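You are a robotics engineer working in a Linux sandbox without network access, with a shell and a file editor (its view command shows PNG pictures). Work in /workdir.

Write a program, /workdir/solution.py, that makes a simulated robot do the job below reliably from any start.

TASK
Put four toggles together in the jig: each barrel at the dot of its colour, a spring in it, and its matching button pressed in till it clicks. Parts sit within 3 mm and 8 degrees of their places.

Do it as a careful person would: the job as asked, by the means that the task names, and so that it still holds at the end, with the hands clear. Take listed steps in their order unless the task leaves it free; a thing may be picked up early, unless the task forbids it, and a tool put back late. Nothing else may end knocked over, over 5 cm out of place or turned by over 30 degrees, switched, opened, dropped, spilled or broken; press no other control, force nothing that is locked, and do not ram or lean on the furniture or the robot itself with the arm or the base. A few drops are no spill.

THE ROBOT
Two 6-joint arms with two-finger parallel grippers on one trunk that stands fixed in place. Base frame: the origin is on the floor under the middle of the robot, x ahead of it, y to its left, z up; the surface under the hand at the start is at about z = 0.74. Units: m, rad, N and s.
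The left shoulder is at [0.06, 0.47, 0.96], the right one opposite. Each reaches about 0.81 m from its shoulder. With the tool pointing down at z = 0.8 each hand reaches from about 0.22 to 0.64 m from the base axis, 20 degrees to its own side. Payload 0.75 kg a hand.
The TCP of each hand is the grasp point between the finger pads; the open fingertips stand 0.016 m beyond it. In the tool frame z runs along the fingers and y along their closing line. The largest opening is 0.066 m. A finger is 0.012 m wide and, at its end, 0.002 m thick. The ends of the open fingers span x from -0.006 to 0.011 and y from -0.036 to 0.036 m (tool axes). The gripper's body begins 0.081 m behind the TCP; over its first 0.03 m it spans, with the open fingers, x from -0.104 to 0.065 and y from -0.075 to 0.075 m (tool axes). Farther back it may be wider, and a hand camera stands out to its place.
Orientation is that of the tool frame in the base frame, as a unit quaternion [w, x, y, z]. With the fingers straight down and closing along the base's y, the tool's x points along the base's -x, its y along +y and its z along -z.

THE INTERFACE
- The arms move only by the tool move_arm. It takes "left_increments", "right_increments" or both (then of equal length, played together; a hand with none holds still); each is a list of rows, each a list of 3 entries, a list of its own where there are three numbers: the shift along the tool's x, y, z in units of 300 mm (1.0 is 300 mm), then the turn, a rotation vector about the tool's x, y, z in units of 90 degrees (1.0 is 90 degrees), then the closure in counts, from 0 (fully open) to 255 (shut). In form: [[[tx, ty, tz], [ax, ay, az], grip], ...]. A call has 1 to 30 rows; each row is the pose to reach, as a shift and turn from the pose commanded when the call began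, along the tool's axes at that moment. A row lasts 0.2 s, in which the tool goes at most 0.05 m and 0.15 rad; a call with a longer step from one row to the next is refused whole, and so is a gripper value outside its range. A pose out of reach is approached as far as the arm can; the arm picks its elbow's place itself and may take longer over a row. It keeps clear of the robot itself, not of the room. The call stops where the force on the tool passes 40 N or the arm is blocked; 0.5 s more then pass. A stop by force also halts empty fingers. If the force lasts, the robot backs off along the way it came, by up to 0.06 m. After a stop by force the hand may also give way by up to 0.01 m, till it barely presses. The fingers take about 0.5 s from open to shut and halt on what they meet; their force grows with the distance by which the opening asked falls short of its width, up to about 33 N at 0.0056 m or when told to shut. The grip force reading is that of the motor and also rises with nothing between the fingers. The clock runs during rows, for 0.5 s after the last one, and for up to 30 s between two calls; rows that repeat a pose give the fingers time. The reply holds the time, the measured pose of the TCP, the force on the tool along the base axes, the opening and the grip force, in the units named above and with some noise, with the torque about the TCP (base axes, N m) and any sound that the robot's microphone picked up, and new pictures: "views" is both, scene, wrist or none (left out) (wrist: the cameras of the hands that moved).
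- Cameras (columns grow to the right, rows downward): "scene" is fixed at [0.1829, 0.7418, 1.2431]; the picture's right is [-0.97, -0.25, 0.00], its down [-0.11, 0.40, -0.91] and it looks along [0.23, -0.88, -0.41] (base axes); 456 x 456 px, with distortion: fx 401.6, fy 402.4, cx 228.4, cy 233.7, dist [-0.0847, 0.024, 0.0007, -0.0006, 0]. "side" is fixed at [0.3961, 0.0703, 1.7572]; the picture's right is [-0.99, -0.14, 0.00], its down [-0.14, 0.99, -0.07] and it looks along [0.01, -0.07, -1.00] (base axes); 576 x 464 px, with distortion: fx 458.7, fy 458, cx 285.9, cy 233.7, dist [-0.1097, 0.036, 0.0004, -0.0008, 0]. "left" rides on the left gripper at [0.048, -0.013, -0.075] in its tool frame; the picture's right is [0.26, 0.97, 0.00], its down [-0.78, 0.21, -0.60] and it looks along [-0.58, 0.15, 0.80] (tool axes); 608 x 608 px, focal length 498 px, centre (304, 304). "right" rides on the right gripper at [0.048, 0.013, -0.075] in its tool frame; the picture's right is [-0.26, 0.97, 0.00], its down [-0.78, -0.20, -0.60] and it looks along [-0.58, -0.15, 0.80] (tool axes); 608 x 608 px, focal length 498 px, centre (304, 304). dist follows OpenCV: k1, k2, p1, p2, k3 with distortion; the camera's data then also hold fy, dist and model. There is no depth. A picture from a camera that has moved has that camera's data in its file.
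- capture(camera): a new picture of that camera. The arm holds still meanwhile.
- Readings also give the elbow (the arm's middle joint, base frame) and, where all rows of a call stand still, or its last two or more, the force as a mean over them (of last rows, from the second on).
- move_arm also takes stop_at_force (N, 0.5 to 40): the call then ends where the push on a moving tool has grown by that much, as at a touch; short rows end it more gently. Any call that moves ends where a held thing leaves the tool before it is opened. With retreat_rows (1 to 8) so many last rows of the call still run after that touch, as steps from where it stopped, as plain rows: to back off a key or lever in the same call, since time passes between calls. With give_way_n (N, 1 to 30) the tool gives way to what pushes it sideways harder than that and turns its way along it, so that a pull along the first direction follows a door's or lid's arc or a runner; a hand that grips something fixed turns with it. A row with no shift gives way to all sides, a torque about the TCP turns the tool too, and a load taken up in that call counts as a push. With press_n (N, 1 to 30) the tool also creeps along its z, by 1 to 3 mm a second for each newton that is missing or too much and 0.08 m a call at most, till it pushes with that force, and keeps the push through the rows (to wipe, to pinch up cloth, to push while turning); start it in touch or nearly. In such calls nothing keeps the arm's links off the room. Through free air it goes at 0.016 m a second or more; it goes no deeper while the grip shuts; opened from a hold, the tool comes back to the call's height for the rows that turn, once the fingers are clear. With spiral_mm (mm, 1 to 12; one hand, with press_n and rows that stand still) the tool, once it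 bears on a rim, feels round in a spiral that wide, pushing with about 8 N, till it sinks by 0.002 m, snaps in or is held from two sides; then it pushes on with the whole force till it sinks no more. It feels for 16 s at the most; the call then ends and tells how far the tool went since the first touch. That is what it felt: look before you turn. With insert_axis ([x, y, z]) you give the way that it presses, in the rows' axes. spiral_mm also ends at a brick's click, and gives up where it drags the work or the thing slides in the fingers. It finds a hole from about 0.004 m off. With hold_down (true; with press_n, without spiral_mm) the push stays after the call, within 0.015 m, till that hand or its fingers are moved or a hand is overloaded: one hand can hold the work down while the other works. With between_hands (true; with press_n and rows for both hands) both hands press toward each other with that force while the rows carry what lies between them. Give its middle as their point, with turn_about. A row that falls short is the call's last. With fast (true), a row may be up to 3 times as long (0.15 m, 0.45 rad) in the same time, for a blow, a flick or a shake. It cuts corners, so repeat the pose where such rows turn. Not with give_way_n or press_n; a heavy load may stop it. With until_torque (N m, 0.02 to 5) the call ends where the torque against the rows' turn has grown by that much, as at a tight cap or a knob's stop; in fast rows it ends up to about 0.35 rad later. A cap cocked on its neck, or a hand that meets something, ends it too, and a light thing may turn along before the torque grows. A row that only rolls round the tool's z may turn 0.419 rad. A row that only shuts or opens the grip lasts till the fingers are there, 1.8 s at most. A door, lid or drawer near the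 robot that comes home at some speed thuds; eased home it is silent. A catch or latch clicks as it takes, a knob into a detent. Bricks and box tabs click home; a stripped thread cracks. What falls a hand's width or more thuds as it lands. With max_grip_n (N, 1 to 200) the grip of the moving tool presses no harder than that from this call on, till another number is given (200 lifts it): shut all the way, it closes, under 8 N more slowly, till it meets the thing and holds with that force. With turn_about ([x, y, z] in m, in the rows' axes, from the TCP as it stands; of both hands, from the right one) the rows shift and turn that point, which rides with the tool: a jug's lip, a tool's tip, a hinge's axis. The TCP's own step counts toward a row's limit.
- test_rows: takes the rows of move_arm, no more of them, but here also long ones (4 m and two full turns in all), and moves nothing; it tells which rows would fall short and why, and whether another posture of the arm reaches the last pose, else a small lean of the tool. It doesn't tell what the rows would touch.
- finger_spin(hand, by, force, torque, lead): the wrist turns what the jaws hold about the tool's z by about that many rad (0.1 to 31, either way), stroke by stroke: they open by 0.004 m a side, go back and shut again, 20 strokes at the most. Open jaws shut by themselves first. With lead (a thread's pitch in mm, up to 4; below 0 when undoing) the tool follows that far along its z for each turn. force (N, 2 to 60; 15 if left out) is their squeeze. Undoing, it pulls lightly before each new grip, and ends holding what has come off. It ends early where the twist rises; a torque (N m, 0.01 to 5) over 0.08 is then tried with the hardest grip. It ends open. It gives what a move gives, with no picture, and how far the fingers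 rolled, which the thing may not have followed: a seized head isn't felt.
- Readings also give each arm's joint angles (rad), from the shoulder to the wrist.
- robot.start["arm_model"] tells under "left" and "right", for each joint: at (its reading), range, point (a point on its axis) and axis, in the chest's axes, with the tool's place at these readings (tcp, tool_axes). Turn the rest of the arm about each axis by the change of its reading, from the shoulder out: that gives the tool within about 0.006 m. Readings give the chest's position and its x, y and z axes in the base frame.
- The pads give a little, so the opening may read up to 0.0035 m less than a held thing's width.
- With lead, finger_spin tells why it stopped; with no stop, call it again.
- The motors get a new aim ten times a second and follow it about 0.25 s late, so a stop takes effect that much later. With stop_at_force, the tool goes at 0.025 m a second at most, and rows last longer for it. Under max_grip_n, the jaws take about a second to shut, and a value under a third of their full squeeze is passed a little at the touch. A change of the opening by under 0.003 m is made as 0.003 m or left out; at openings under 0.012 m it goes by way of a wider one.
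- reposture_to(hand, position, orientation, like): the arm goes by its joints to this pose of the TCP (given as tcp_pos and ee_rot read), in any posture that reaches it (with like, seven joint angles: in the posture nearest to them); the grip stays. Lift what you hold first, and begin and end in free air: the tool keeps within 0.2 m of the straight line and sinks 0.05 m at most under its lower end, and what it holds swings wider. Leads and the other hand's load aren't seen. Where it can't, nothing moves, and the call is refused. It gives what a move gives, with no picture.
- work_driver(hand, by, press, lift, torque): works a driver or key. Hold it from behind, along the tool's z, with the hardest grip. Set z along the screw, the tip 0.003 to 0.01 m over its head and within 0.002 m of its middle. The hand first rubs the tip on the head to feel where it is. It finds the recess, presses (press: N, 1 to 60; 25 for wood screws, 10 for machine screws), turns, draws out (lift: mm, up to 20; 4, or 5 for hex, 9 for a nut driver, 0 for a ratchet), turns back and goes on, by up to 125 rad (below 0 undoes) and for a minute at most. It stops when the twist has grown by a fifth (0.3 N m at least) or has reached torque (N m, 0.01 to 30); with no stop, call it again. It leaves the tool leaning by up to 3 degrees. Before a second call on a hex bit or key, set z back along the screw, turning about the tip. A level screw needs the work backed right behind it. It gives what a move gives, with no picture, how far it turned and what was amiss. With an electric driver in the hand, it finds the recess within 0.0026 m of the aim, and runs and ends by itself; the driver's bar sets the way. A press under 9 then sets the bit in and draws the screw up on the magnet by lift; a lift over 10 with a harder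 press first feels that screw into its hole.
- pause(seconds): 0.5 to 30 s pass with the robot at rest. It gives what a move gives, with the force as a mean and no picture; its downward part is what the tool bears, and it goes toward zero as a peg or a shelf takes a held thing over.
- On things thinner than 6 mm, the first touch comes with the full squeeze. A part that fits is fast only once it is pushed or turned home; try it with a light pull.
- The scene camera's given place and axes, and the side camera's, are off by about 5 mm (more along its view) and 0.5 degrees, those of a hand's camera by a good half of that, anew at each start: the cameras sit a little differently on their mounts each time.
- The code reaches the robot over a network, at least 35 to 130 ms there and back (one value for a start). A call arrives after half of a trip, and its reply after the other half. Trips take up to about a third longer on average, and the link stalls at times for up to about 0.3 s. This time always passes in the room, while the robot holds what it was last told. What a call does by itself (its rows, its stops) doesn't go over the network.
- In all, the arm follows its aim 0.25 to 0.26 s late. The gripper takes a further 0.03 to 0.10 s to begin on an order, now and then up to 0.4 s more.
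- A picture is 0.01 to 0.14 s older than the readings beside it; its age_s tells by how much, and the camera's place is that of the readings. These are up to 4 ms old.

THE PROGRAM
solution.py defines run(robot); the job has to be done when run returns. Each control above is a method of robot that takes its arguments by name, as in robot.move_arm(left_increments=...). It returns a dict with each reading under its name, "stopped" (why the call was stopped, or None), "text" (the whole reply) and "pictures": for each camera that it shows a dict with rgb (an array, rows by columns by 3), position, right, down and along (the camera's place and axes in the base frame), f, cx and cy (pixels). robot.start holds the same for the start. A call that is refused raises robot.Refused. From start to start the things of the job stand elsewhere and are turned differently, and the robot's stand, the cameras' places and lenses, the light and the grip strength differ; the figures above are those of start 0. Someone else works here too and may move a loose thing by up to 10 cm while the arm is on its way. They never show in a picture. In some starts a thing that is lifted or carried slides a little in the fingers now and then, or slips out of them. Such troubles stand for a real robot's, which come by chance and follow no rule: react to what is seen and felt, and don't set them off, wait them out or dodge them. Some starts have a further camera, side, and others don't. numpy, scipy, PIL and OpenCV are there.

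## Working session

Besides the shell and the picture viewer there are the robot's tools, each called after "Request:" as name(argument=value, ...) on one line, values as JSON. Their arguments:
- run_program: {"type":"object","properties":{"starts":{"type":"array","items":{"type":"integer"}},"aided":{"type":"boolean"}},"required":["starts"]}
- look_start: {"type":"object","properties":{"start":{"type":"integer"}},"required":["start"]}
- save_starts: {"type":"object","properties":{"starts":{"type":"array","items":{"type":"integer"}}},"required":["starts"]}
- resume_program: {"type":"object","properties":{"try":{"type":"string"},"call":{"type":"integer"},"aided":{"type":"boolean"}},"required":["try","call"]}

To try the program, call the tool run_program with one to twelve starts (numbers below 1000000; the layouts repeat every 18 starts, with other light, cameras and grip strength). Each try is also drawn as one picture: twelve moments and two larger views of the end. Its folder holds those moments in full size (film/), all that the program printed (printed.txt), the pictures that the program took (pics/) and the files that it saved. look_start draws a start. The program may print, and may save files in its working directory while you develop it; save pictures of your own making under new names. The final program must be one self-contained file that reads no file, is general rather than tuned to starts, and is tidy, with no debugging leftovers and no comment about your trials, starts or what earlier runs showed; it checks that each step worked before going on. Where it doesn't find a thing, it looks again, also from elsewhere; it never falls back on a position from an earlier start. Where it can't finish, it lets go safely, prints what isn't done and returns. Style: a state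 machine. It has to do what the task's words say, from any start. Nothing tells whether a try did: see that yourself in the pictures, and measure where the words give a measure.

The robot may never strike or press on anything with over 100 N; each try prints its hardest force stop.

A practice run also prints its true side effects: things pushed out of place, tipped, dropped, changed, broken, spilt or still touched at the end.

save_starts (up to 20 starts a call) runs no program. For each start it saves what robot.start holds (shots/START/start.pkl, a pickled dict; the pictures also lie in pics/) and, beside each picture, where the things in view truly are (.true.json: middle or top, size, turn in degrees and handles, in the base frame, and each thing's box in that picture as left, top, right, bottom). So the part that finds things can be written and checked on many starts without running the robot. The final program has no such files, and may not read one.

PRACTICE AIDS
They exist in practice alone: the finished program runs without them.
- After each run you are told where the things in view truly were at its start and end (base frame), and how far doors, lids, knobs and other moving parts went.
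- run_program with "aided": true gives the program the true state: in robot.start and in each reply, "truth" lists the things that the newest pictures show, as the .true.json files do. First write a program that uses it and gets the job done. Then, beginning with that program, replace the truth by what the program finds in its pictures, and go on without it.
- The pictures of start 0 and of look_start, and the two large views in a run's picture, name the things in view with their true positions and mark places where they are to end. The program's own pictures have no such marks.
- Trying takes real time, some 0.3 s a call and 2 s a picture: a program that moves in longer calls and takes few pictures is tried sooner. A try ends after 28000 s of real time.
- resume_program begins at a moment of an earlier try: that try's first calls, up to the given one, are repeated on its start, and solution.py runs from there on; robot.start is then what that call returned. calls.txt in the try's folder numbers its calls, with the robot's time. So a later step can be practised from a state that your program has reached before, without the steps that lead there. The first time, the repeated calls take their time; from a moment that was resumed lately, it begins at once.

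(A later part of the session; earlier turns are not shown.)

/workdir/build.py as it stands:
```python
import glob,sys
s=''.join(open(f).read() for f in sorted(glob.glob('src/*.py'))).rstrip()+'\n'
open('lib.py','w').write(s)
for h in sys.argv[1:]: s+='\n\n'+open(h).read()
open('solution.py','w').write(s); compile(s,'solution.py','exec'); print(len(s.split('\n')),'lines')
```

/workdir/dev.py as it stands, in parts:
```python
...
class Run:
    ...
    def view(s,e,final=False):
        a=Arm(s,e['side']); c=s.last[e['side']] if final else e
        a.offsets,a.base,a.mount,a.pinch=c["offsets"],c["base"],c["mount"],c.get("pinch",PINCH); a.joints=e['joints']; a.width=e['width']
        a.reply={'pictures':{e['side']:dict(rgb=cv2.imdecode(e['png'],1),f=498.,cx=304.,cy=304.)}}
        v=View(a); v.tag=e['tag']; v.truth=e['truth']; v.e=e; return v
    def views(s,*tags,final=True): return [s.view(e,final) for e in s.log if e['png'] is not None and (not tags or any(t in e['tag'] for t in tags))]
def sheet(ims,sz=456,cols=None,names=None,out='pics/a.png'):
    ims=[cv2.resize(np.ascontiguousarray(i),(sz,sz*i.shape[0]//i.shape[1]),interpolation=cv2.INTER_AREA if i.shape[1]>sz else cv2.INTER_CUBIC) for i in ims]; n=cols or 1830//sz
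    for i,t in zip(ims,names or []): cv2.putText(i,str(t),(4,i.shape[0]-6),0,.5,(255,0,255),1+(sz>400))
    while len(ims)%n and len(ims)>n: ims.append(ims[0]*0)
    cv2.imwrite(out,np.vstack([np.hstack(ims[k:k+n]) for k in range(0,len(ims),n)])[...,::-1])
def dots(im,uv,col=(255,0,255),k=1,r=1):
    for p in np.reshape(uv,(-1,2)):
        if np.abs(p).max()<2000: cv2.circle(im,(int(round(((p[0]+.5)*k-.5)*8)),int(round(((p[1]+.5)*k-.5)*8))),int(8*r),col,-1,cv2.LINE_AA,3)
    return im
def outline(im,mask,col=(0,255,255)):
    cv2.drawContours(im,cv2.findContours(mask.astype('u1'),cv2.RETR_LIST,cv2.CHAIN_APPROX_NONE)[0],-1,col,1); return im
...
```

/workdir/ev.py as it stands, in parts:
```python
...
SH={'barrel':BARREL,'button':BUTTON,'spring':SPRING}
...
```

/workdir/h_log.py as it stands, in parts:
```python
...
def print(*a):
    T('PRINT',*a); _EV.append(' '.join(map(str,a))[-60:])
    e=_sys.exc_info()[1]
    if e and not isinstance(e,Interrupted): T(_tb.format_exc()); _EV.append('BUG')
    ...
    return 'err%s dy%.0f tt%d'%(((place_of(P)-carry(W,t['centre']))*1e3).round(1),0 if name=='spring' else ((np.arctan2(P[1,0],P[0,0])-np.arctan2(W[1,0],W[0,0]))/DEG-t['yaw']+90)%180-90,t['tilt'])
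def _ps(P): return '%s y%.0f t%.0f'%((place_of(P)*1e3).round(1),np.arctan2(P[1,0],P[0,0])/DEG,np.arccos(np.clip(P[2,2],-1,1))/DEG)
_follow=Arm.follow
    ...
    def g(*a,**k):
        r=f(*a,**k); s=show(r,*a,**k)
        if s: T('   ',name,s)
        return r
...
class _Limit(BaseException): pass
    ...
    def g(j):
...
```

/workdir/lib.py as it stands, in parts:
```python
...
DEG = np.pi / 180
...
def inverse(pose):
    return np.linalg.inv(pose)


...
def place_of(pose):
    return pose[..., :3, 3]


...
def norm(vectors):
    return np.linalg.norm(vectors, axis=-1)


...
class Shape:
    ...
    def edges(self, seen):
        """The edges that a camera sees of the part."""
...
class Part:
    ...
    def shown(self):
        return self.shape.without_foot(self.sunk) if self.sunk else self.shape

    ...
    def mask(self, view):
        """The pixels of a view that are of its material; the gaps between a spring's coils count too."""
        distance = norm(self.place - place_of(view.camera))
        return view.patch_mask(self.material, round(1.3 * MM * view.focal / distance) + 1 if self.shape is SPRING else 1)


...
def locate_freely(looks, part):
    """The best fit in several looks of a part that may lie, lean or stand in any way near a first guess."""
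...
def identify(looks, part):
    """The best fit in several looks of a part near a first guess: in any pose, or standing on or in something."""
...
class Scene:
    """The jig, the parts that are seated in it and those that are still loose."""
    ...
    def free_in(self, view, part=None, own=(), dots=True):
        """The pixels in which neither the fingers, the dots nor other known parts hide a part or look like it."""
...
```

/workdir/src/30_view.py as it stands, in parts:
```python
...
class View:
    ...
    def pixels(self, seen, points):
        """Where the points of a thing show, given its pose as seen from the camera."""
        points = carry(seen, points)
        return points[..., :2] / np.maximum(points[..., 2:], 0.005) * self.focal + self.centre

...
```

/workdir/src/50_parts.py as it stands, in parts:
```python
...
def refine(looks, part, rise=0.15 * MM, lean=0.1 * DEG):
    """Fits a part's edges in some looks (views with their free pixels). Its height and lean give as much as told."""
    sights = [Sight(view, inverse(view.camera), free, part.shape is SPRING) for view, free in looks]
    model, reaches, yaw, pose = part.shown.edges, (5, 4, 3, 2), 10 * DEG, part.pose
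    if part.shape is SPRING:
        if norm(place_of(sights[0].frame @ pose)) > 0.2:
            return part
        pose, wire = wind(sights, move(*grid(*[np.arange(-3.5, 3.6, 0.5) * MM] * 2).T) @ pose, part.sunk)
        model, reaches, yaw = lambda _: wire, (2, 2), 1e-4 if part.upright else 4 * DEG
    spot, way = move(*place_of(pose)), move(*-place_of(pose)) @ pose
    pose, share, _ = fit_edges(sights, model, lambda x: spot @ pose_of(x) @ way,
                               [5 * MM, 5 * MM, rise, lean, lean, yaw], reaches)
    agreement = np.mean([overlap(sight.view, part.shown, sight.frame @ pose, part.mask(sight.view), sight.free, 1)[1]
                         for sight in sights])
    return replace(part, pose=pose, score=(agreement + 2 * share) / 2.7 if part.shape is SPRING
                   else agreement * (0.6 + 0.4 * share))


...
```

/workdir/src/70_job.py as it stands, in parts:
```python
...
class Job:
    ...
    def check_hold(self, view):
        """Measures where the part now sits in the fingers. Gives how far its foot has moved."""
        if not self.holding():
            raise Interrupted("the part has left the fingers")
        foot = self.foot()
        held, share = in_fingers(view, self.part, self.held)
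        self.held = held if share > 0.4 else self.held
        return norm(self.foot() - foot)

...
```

```bash
cd /workdir && sed -i 's/self.held = held if share > 0.4 else/self.held = held if share > (0.3 if self.part.shape is SPRING else 0.45) else/' src/70_job.py && python3 build.py h_log.py && grep -A3 -e ":examine" runs/011_start0/trace.txt | cut -c1-160 | head -8; cat >> ev.py <<'E'
def scene_of(r,e):
    jig,order=r.d['found']; sc=Scene(jig,order); sc.card=r.d.get('card') or .1
    for (n,k),(m,p,s) in (e['seated'] or {}).items(): sc.seated[SH[n],k]=Part(SH[n],m,p,s)
    sc.loose=[Part(SH[n],m,p,s) for n,m,p,s in e['loose'] or []]
    return sc
def groups(r,tag):
    G=[];last=None
    for e in r.log:
        if tag in e['tag']:
            if last!=e['tag']: G.append([])
            if e['png'] is not None: G[-1].append(r.view(e))
        last=e['tag']
    return G
def draw(v,p,sz=360,half=None,k=None):
    seen=inverse(v.camera)@p.pose; half=half or int(.03*498/seen[2,3]); c=v.pixels(seen,np.zeros(3)).clip(0,608).round()
    im=cv2.resize(cv2.getRectSubPix(v.rgb,(2*half,2*half),tuple(map(float,c-.5))),(sz,sz),interpolation=2)
    return dots(im,v.pixels(seen,p.shown.edges(seen)[:,:3])-c+half,(255,0,255),sz/half/2)
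def ps(P): return '%s y%.0f t%.0f'%((place_of(P)*1e3).round(1),np.arctan2(P[1,0],P[0,0])/DEG,np.arccos(np.clip(P[2,2],-1,1))/DEG)
E
cat > t35.py <<'E'
from ev import *
import time
np.set_printoptions(precision=1)
ims=[]
for n in sys.argv[1:]:
  r=Run(n)
  for V in groups(r,'examine'):
    e=V[0].e; sc=scene_of(r,e); p=min(sc.loose,key=lambda p:norm(p.place-place_of(e['part'][2])))
    t=time.time(); looks=[(v,sc.free_in(v,p)) for v in V]; f=identify(looks,p); g=locate_freely(looks,p)
    print(e['tag'],len(V),ps(p.pose),'->',ps(f.pose),'%.2f'%f.score,f.sunk,'free',ps(g.pose),'%.2f'%g.score,'%.1fs'%(time.time()-t))
    ims+=[draw(v,f,300) for v in V[:3]]
sheet(ims[:12],300)
E
python3 t35.py 011_start0
```

```text
1742 lines
sp3:examine call 398 real 354
    identify n3 spring [338.9  59.8 749. ] y-46 t3 k0 s0.72 | err[-0.4  0.9  1. ] dy0 tt0
== spring slot 3 right cost 0.3 yaw 59>76 tilt 21>20 w11 
sp3:reach call 411 real 371
--
sp3:examine call 430 real 403
    identify n3 spring [338.9  59.8 748.7] y0 t0 k0 s0.72 | err[-0.4  0.9  0.7] dy0 tt0
sp3:survey call 436 real 415
sp3:examine 3 [333.7  57.8 753.5] y-0 t0 -> [338.7  59.7 749.1] y10 t1 0.72 0.0 free [338.7  59.7 749.1] y10 t1 0.74 6.0s
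sp3:examine 3 [333.4  57.6 753.5] y0 t0 -> [338.9  59.9 748.9] y-80 t1 0.75 0.0 free [338.9  59.9 748.9] y-80 t1 0.77 6.0s
sp3:examine 3 [333.9  59.6 753.5] y-0 t0 -> [338.8  59.7 748.8] y0 t0 0.76 0.0 free [338.8  59.7 749. ] y18 t0 0.78 5.1s
```

```bash
cd /workdir && sed -i 's|(agreement + 2 \* share) / 2.7|(agreement + 2 * share) / 2.4|' src/50_parts.py && python3 build.py h_log.py
```

```text
1742 lines
```

Request:
run_program(starts=[0,1,2,3,4,5], aided=true)

```text
start 0: the program ran to its end; ended at 857 s after 450 calls; force stops 0; side effects: none; picture: runs/012_start0/film.png
truly, at the start (base frame, m): red toggle barrel middle [0.504, 0.196, 0.757], turned -98.0 degrees; toggle spring middle [0.394, 0.058, 0.753], turned -102.0 degrees; yellow toggle barrel middle [0.399, 0.172, 0.757], turned -70.0 degrees; toggle spring middle [0.387, 0.023, 0.753], turned -102.0 degrees; green toggle barrel middle [0.318, 0.016, 0.757], turned -69.0 degrees; toggle spring middle [0.379, -0.012, 0.753], turned -102.0 degrees; blue toggle barrel middle [0.308, -0.032, 0.757], turned 36.0 degrees; toggle spring middle [0.371, -0.047, 0.753], turned -102.0 degrees; red toggle button middle [0.394, -0.189, 0.759], turned -116.0 degrees; yellow toggle button middle [0.458, -0.167, 0.759], turned -116.0 degrees; green toggle button middle [0.415, -0.146, 0.759], turned -116.0 degrees; blue toggle button middle [0.437, -0.21, 0.759], turned -116.0 degrees; spring holder middle [0.383, 0.005, 0.744], turned -102.0 degrees; button holder middle [0.426, -0.178, 0.745], turned -116.0 degrees; strap buckle middle [0.36, -0.282, 0.746], turned -82.0 degrees; oval cord lock middle [0.5, -0.282, 0.746], turned -160.0 degrees
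truly, at the end (base frame, m): red toggle barrel middle [0.538, 0.068, 0.765], turned -90.0 degrees; toggle spring middle [0.538, -0.035, 0.759], turned -104.0 degrees; yellow toggle barrel middle [0.538, 0.016, 0.765], turned -91.0 degrees; green toggle barrel middle [0.538, -0.036, 0.765], turned -90.0 degrees; blue toggle barrel middle [0.537, -0.088, 0.765], turned -90.0 degrees; red toggle button middle [0.538, 0.068, 0.782], turned 91.0 degrees; yellow toggle button middle [0.538, 0.016, 0.782], turned 87.0 degrees; green toggle button middle [0.538, -0.036, 0.782], turned -91.0 degrees; blue toggle button middle [0.537, -0.088, 0.782], turned -90.0 degrees; sample case middle [0.43, -0.51, 0.75], turned -90.0 degrees; white cord reel middle [0.468, 0.37, 0.761], turned -90.0 degrees; half-round ring middle [0.43, -0.338, 0.745], turned -105.0 degrees; strap buckle middle [0.36, -0.282, 0.746], turned -82.0 degrees; orange cord reel middle [0.529, 0.37, 0.761], turned -90.0 degrees; folded green shorts middle [0.547, 0.613, 0.763], turned -89.0 degrees; reel holder middle [0.56, 0.45, 0.762], turned 0.0 degrees
real 457 bu0:set_down | bu1:set_down | All four toggles are put together.

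start 1: the program ran to its end; ended at 873 s after 400 calls; force stops 0; side effects: none; picture: runs/012_start1/film.png
truly, at the start (base frame, m): red toggle barrel middle [0.594, 0.228, 0.757], turned 60.0 degrees; toggle spring middle [0.405, 0.106, 0.753], turned -89.0 degrees; yellow toggle barrel middle [0.413, 0.233, 0.757], turned 178.0 degrees; toggle spring middle [0.406, 0.07, 0.753], turned -89.0 degrees; green toggle barrel middle [0.315, 0.09, 0.757], turned -86.0 degrees; toggle spring middle [0.407, 0.034, 0.753], turned -89.0 degrees; blue toggle barrel middle [0.333, 0.034, 0.757], turned 96.0 degrees; toggle spring middle [0.408, -0.002, 0.753], turned -89.0 degrees; red toggle button middle [0.337, -0.129, 0.759], turned -122.0 degrees; yellow toggle button middle [0.403, -0.114, 0.759], turned -122.0 degrees; green toggle button middle [0.362, -0.088, 0.759], turned -122.0 degrees; blue toggle button middle [0.377, -0.154, 0.759], turned -122.0 degrees; button holder middle [0.37, -0.121, 0.745], turned -122.0 degrees; spring holder middle [0.406, 0.052, 0.744], turned -89.0 degrees; strap buckle middle [0.36, -0.232, 0.746], turned -82.0 degrees; oval cord lock middle [0.5, -0.232, 0.746], turned -160.0 degrees
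truly, at the end (base frame, m): red toggle barrel middle [0.538, 0.118, 0.765], turned 90.0 degrees; yellow toggle barrel middle [0.538, 0.066, 0.765], turned -91.0 degrees; green toggle barrel middle [0.538, 0.014, 0.765], turned -89.0 degrees; blue toggle barrel middle [0.538, -0.038, 0.765], turned 90.0 degrees; red toggle button middle [0.337, -0.129, 0.759], turned -122.0 degrees; yellow toggle button middle [0.403, -0.114, 0.759], turned -122.0 degrees; green toggle button middle [0.362, -0.088, 0.759], turned -122.0 degrees; blue toggle button middle [0.377, -0.154, 0.759], turned -122.0 degrees; button holder middle [0.37, -0.121, 0.745], turned -122.0 degrees; strap buckle middle [0.36, -0.232, 0.746], turned -82.0 degrees; half-round ring middle [0.43, -0.288, 0.745], turned -105.0 degrees; oval cord lock middle [0.5, -0.232, 0.746], turned -160.0 degrees; spring holder middle [0.406, 0.05, 0.744], turned -88.0 degrees; strap slider middle [0.57, -0.288, 0.745], turned -10.0 degrees; bell cord end middle [0.635, -0.232, 0.747], turned 10.0 degrees; white cord reel middle [0.468, 0.42, 0.761], turned -90.0 degrees
real 517 ba2:set_down | bu0:survey | bu0:examine | bu0:survey | bu0:examine | bu0:survey | bu0:examine | bu0:survey | bu0:examine | bu0:survey | LIMIT

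start 2: the program ran to its end; ended at 899 s after 450 calls; force stops 0; side effects: none; picture: runs/012_start2/film.png
truly, at the start (base frame, m): red toggle barrel middle [0.533, 0.176, 0.757], turned 60.0 degrees; toggle spring middle [0.447, 0.043, 0.753], turned -94.0 degrees; yellow toggle barrel middle [0.361, 0.139, 0.757], turned 48.0 degrees; toggle spring middle [0.445, 0.007, 0.753], turned -94.0 degrees; green toggle barrel middle [0.42, 0.182, 0.757], turned -58.0 degrees; toggle spring middle [0.442, -0.028, 0.753], turned -94.0 degrees; blue toggle barrel middle [0.326, 0.054, 0.757], turned 133.0 degrees; toggle spring middle [0.44, -0.064, 0.753], turned -94.0 degrees; red toggle button middle [0.419, -0.217, 0.759], turned -63.0 degrees; yellow toggle button middle [0.44, -0.152, 0.759], turned -63.0 degrees; green toggle button middle [0.397, -0.174, 0.759], turned -63.0 degrees; blue toggle button middle [0.462, -0.195, 0.759], turned -63.0 degrees; button holder middle [0.429, -0.184, 0.745], turned -63.0 degrees; strap buckle middle [0.36, -0.282, 0.746], turned -82.0 degrees; spring holder middle [0.443, -0.01, 0.744], turned -94.0 degrees; oval cord lock middle [0.5, -0.282, 0.746], turned -160.0 degrees
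truly, at the end (base frame, m): red toggle barrel middle [0.538, 0.068, 0.765], turned 88.0 degrees; yellow toggle barrel middle [0.538, 0.016, 0.765], turned 89.0 degrees; green toggle barrel middle [0.539, -0.036, 0.765], turned 90.0 degrees; toggle spring middle [0.539, -0.035, 0.759], turned -8.0 degrees; blue toggle barrel middle [0.538, -0.087, 0.765], turned 90.0 degrees; red toggle button middle [0.538, 0.068, 0.782], turned 86.0 degrees; yellow toggle button middle [0.538, 0.016, 0.782], turned 88.0 degrees; green toggle button middle [0.539, -0.036, 0.782], turned -89.0 degrees; blue toggle button middle [0.538, -0.087, 0.782], turned -89.0 degrees; sample case middle [0.43, -0.51, 0.75], turned -90.0 degrees; half-round ring middle [0.43, -0.338, 0.745], turned -105.0 degrees; strap buckle middle [0.36, -0.282, 0.746], turned -82.0 degrees; orange cord reel middle [0.529, 0.37, 0.761], turned -90.0 degrees; folded green shorts middle [0.547, 0.613, 0.763], turned -89.0 degrees; reel holder middle [0.56, 0.45, 0.762], turned 0.0 degrees; folded green shorts middle [0.533, 0.603, 0.747], turned -91.0 degrees
real 479 ba2:set_down | bu0:set_down | bu1:set_down | All four toggles are put together.

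start 3: the program ran to its end; ended at 921 s after 414 calls; force stops 0; side effects: none; picture: runs/012_start3/film.png
truly, at the start (base frame, m): red toggle barrel middle [0.515, 0.113, 0.757], turned 89.0 degrees; toggle spring middle [0.244, 0.091, 0.753], turned -87.0 degrees; yellow toggle barrel middle [0.319, 0.242, 0.757], turned 79.0 degrees; toggle spring middle [0.246, 0.055, 0.753], turned -87.0 degrees; green toggle barrel middle [0.376, 0.217, 0.757], turned -100.0 degrees; toggle spring middle [0.247, 0.019, 0.753], turned -87.0 degrees; blue toggle barrel middle [0.254, 0.183, 0.757], turned -179.0 degrees; toggle spring middle [0.249, -0.017, 0.753], turned -87.0 degrees; red toggle button middle [0.302, -0.141, 0.759], turned -82.0 degrees; yellow toggle button middle [0.343, -0.087, 0.759], turned -82.0 degrees; green toggle button middle [0.295, -0.093, 0.759], turned -82.0 degrees; blue toggle button middle [0.349, -0.134, 0.759], turned -82.0 degrees; button holder middle [0.322, -0.114, 0.745], turned -82.0 degrees; oval cord lock middle [0.4, -0.232, 0.746], turned -160.0 degrees; orange cord reel middle [0.429, 0.42, 0.761], turned -90.0 degrees; half-round ring middle [0.33, -0.288, 0.745], turned -105.0 degrees
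truly, at the end (base frame, m): red toggle barrel middle [0.438, 0.119, 0.765], turned 90.0 degrees; yellow toggle barrel middle [0.439, 0.066, 0.765], turned 90.0 degrees; green toggle barrel middle [0.438, 0.013, 0.765], turned -90.0 degrees; blue toggle barrel middle [0.438, -0.037, 0.765], turned 90.0 degrees; red toggle button middle [0.302, -0.141, 0.759], turned -82.0 degrees; yellow toggle button middle [0.343, -0.087, 0.759], turned -82.0 degrees; green toggle button middle [0.295, -0.093, 0.759], turned -82.0 degrees; blue toggle button middle [0.349, -0.134, 0.759], turned -82.0 degrees; button holder middle [0.322, -0.114, 0.745], turned -82.0 degrees; strap buckle middle [0.26, -0.232, 0.746], turned -82.0 degrees; spring holder middle [0.247, 0.037, 0.744], turned -87.0 degrees; oval cord lock middle [0.4, -0.232, 0.746], turned -160.0 degrees; half-round ring middle [0.33, -0.288, 0.745], turned -105.0 degrees; strap slider middle [0.47, -0.288, 0.745], turned -10.0 degrees; sample case middle [0.33, -0.46, 0.75], turned -90.0 degrees; bell cord end middle [0.535, -0.232, 0.747], turned 10.0 degrees
real 540 bu0:survey | bu0:examine | bu0:survey | bu0:examine | bu0:survey | bu0:examine | bu0:survey | bu0:examine | bu0:survey | LIMIT

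start 4: the program ran to its end; ended at 922 s after 486 calls; force stops 0; side effects: none; picture: runs/012_start4/film.png
truly, at the start (base frame, m): red toggle barrel middle [0.387, 0.146, 0.757], turned -52.0 degrees; toggle spring middle [0.349, 0.053, 0.753], turned -57.0 degrees; yellow toggle barrel middle [0.382, 0.203, 0.757], turned -62.0 degrees; toggle spring middle [0.368, 0.023, 0.753], turned -57.0 degrees; green toggle barrel middle [0.465, 0.119, 0.757], turned -119.0 degrees; toggle spring middle [0.388, -0.007, 0.753], turned -57.0 degrees; blue toggle barrel middle [0.302, 0.173, 0.757], turned -114.0 degrees; toggle spring middle [0.407, -0.037, 0.753], turned -57.0 degrees; red toggle button middle [0.409, -0.195, 0.759], turned -99.0 degrees; yellow toggle button middle [0.464, -0.155, 0.759], turned -99.0 degrees; green toggle button middle [0.416, -0.148, 0.759], turned -99.0 degrees; blue toggle button middle [0.457, -0.203, 0.759], turned -99.0 degrees; button holder middle [0.436, -0.175, 0.745], turned -99.0 degrees; spring holder middle [0.378, 0.008, 0.744], turned -57.0 degrees; white cord reel middle [0.468, 0.37, 0.761], turned -90.0 degrees; strap buckle middle [0.36, -0.282, 0.746], turned -82.0 degrees
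truly, at the end (base frame, m): red toggle barrel middle [0.538, 0.068, 0.765], turned -90.0 degrees; toggle spring middle [0.537, 0.016, 0.759], turned -27.0 degrees; yellow toggle barrel middle [0.538, 0.016, 0.765], turned 90.0 degrees; toggle spring middle [0.538, -0.089, 0.759], turned -17.0 degrees; green toggle barrel middle [0.537, -0.037, 0.765], turned 90.0 degrees; toggle spring middle [0.538, -0.037, 0.759], turned -75.0 degrees; blue toggle barrel middle [0.537, -0.088, 0.765], turned -90.0 degrees; toggle spring middle [0.538, 0.068, 0.759], turned -73.0 degrees; red toggle button middle [0.538, 0.068, 0.782], turned 90.0 degrees; yellow toggle button middle [0.538, 0.016, 0.782], turned 89.0 degrees; green toggle button middle [0.537, -0.037, 0.782], turned -91.0 degrees; blue toggle button middle [0.537, -0.088, 0.782], turned -91.0 degrees; sample case middle [0.43, -0.51, 0.75], turned -90.0 degrees; white cord reel middle [0.468, 0.37, 0.761], turned -90.0 degrees; half-round ring middle [0.43, -0.338, 0.745], turned -105.0 degrees; strap buckle middle [0.36, -0.282, 0.746], turned -82.0 degrees
real 495 ng left the tool; the commanded pose is now the measured one | ba1:recover | ba2:set_down | bu0:set_down | bu1:set_down | All four toggles are put together.

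start 5: the program ran to its end; ended at 965 s after 501 calls; force stops 0; side effects: none; picture: runs/012_start5/film.png
truly, at the start (base frame, m): red toggle barrel middle [0.547, 0.113, 0.757], turned -146.0 degrees; toggle spring middle [0.412, -0.022, 0.753], turned -106.0 degrees; yellow toggle barrel middle [0.382, 0.13, 0.757], turned -88.0 degrees; toggle spring middle [0.402, -0.056, 0.753], turned -106.0 degrees; green toggle barrel middle [0.504, 0.098, 0.757], turned -80.0 degrees; toggle spring middle [0.393, -0.091, 0.753], turned -106.0 degrees; blue toggle barrel middle [0.437, 0.106, 0.757], turned 63.0 degrees; toggle spring middle [0.383, -0.126, 0.753], turned -106.0 degrees; red toggle button middle [0.345, -0.262, 0.759], turned -69.0 degrees; yellow toggle button middle [0.373, -0.2, 0.759], turned -69.0 degrees; green toggle button middle [0.328, -0.217, 0.759], turned -69.0 degrees; blue toggle button middle [0.39, -0.245, 0.759], turned -69.0 degrees; spring holder middle [0.398, -0.074, 0.744], turned -106.0 degrees; button holder middle [0.359, -0.231, 0.745], turned -69.0 degrees; strap buckle middle [0.36, -0.332, 0.746], turned -82.0 degrees; oval cord lock middle [0.5, -0.332, 0.746], turned -160.0 degrees
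truly, at the end (base frame, m): red toggle barrel middle [0.539, 0.017, 0.765], turned -90.0 degrees; toggle spring middle [0.539, -0.086, 0.759], turned -78.0 degrees; yellow toggle barrel middle [0.538, -0.033, 0.765], turned -90.0 degrees; green toggle barrel middle [0.538, -0.086, 0.765], turned 90.0 degrees; blue toggle barrel middle [0.538, -0.138, 0.765], turned 90.0 degrees; toggle spring middle [0.537, -0.033, 0.759], turned -134.0 degrees; red toggle button middle [0.539, 0.017, 0.782], turned 89.0 degrees; yellow toggle button middle [0.538, -0.033, 0.782], turned -90.0 degrees; green toggle button middle [0.538, -0.086, 0.782], turned -90.0 degrees; blue toggle button middle [0.538, -0.138, 0.782], turned -91.0 degrees; sample case middle [0.43, -0.56, 0.75], turned -90.0 degrees; half-round ring middle [0.43, -0.388, 0.745], turned -105.0 degrees; strap buckle middle [0.36, -0.332, 0.746], turned -82.0 degrees; white cord reel middle [0.468, 0.32, 0.761], turned -90.0 degrees; folded green shorts middle [0.546, 0.563, 0.763], turned -89.0 degrees; folded green shorts middle [0.533, 0.553, 0.747], turned -91.0 degrees
real 514 ba2:set_down | bu0:set_down | All four toggles are put together.
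```

```bash
cd /workdir
grep -A9 -m1 "== red button" runs/012_start1/trace.txt | cut -c1-200;  grep -A7 -m1 "== red button" runs/012_start3/trace.txt | cut -c1-200; grep -B12 -A12 INTERR runs/012_start4/trace.txt | cut -c1-260; cat > t28.py <<'E'
from ev import *
ims=[];names=[]
for n,tags in (('012_start1',('bu0:reach','bu0:examine')),('012_start3',('bu0:reach','bu0:examine'))):
    for v in Run(n).views(*tags)[:4]: ims.append(v.rgb[:400,100:500]); names.append(v.tag)
    m=ims[-4].copy(); ims.append(outline(m,Run(n).views(*tags)[0].mask('red')[:400,100:500]))
sheet(ims[:10],366)
E
python3 t28.py
```

```text
== red button slot 0 right cost 1.4 yaw 112>90 tilt 15>15 w23 VIA [360.  -20.  753.8] y0 t0
bu0:reach call 302 real 316
    locate red button [ 504.1 -246.2  758.9] y23 t0 k5 s0.43 | err[ 164.5 -117.1   -0.1] dy-34 tt0
bu0:survey call 303 real 319
    take_stock ybu [ 405 -114] 0.97; gbu [365 -86] 0.88; rbu [ 498 -232] 0.70?; bbu [ 379 -154] 0.65?
bu0:examine call 321 real 347
    identify n3 red button [ 502.4 -231.2  748.7] y-82 t96 k0 s0.54 | err[ 162.8 -102.1  -10.3] dy40 tt0
bu0:survey call 328 real 366
    take_stock ybu [ 405 -114] 1.03; gbu [364 -87] 0.89; bbu [ 380 -154] 0.83; rbu [ 339 -128] 0.78?
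bu0:examine call 345 real 398
== red button slot 0 left cost 0.8 yaw -86>-91 tilt 25>25 w16 
bu0:reach call 305 real 320
    locate red button [ 295.3 -139.8  758.8] y-83 t0 k5 s0.55 | err[-1.7  2.2 -0.2] dy-0 tt0
bu0:survey call 307 real 323
    take_stock ybu [337 -87] 1.14; gbu [288 -92] 0.89; bbu [ 343 -134] 0.87; rbu [ 295 -140] 0.70?
bu0:examine call 325 real 358
    identify n3 red button [ 296.7 -142.1  759.6] y98 t0 k5 s0.74 | err[-0.4 -0.1  0.6] dy0 tt0
== red button slot 0 left cost 0.8 yaw -82>-91 tilt 25>25 w16 
    lower F2 miss [-0.4 -0.4 -1. ] force [-0.1  0.5  4.2]
ba0:verify call 86 real 104
    locate red barrel [538.6  70.  765.1] y90 t0 k10 s0.93 | err[0.6 2.  0.1] dy0 tt0
== yellow barrel slot 1 left cost 1.2 yaw -152>0 tilt 35>35 w26 
ba1:reach call 90 real 106
    locate yellow barrel [381.7 204.5 757.2] y119 t0 k0 s0.91 | err[-0.3  1.5  0.2] dy1 tt0
ba1:grasp call 92 real 111
    settle [-0.6 -0.3  0.4]
    locate yellow barrel [382.4 205.  758. ] y119 t0 k0 s0.90 | err[0.4 2.  1. ] dy1 tt0
ba1:carry call 97 real 115
    in_fingers d [ 0.2  0.1 -0.5  0.2  0.2  0.5] s0.90 w25.0 | err[ 0.9  2.8 -0.1] dy-0 tt0
ba1:insert call 99 real 121
INTERRUPTED ba1:insert stopped in row 7 (left hand): the held thing left the tool; the commanded pose is now the measured one [541.4  18.6 789.2] y-179 t145 ['time: 201.8', "left joints allow a turn about the tool's z of: [4.189, -1.745]", 'stopped in row 7 (l
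PRINT The step 'insert' ended early: stopped in row 7 (left hand): the held thing left the tool; the commanded pose is now the measured one
ba1:recover call 103 real 125
ba1:verify call 105 real 126
    locate yellow barrel [539.2  18.8 764.9] y91 t0 k10 s0.92 | err[ 1.2  2.8 -0.1] dy1 tt0
== green barrel slot 2 left cost 1.6 yaw -28>-90 tilt 15>15 w26 VIA [400.   80.  756.9] y180 t0
ba2:reach call 110 real 131
    locate green barrel [466.2 121.  756.9] y-119 t0 k0 s0.92 | err[ 1.2  2.  -0.1] dy0 tt0
ba2:grasp call 111 real 132
    settle [-0.2  0.2 -0.3]
    locate green barrel [466.4 121.2 757.3] y-119 t0 k0 s0.88 | err[1.4 2.2 0.3] dy0 tt0
ba2:set_down call 116 real 137
    in_fingers d [-0.2  0.1 -0.8  0.3  0.   0.2] s0.88 w25.0 | err[1.5 2.2 0.4] dy-0 tt0
```

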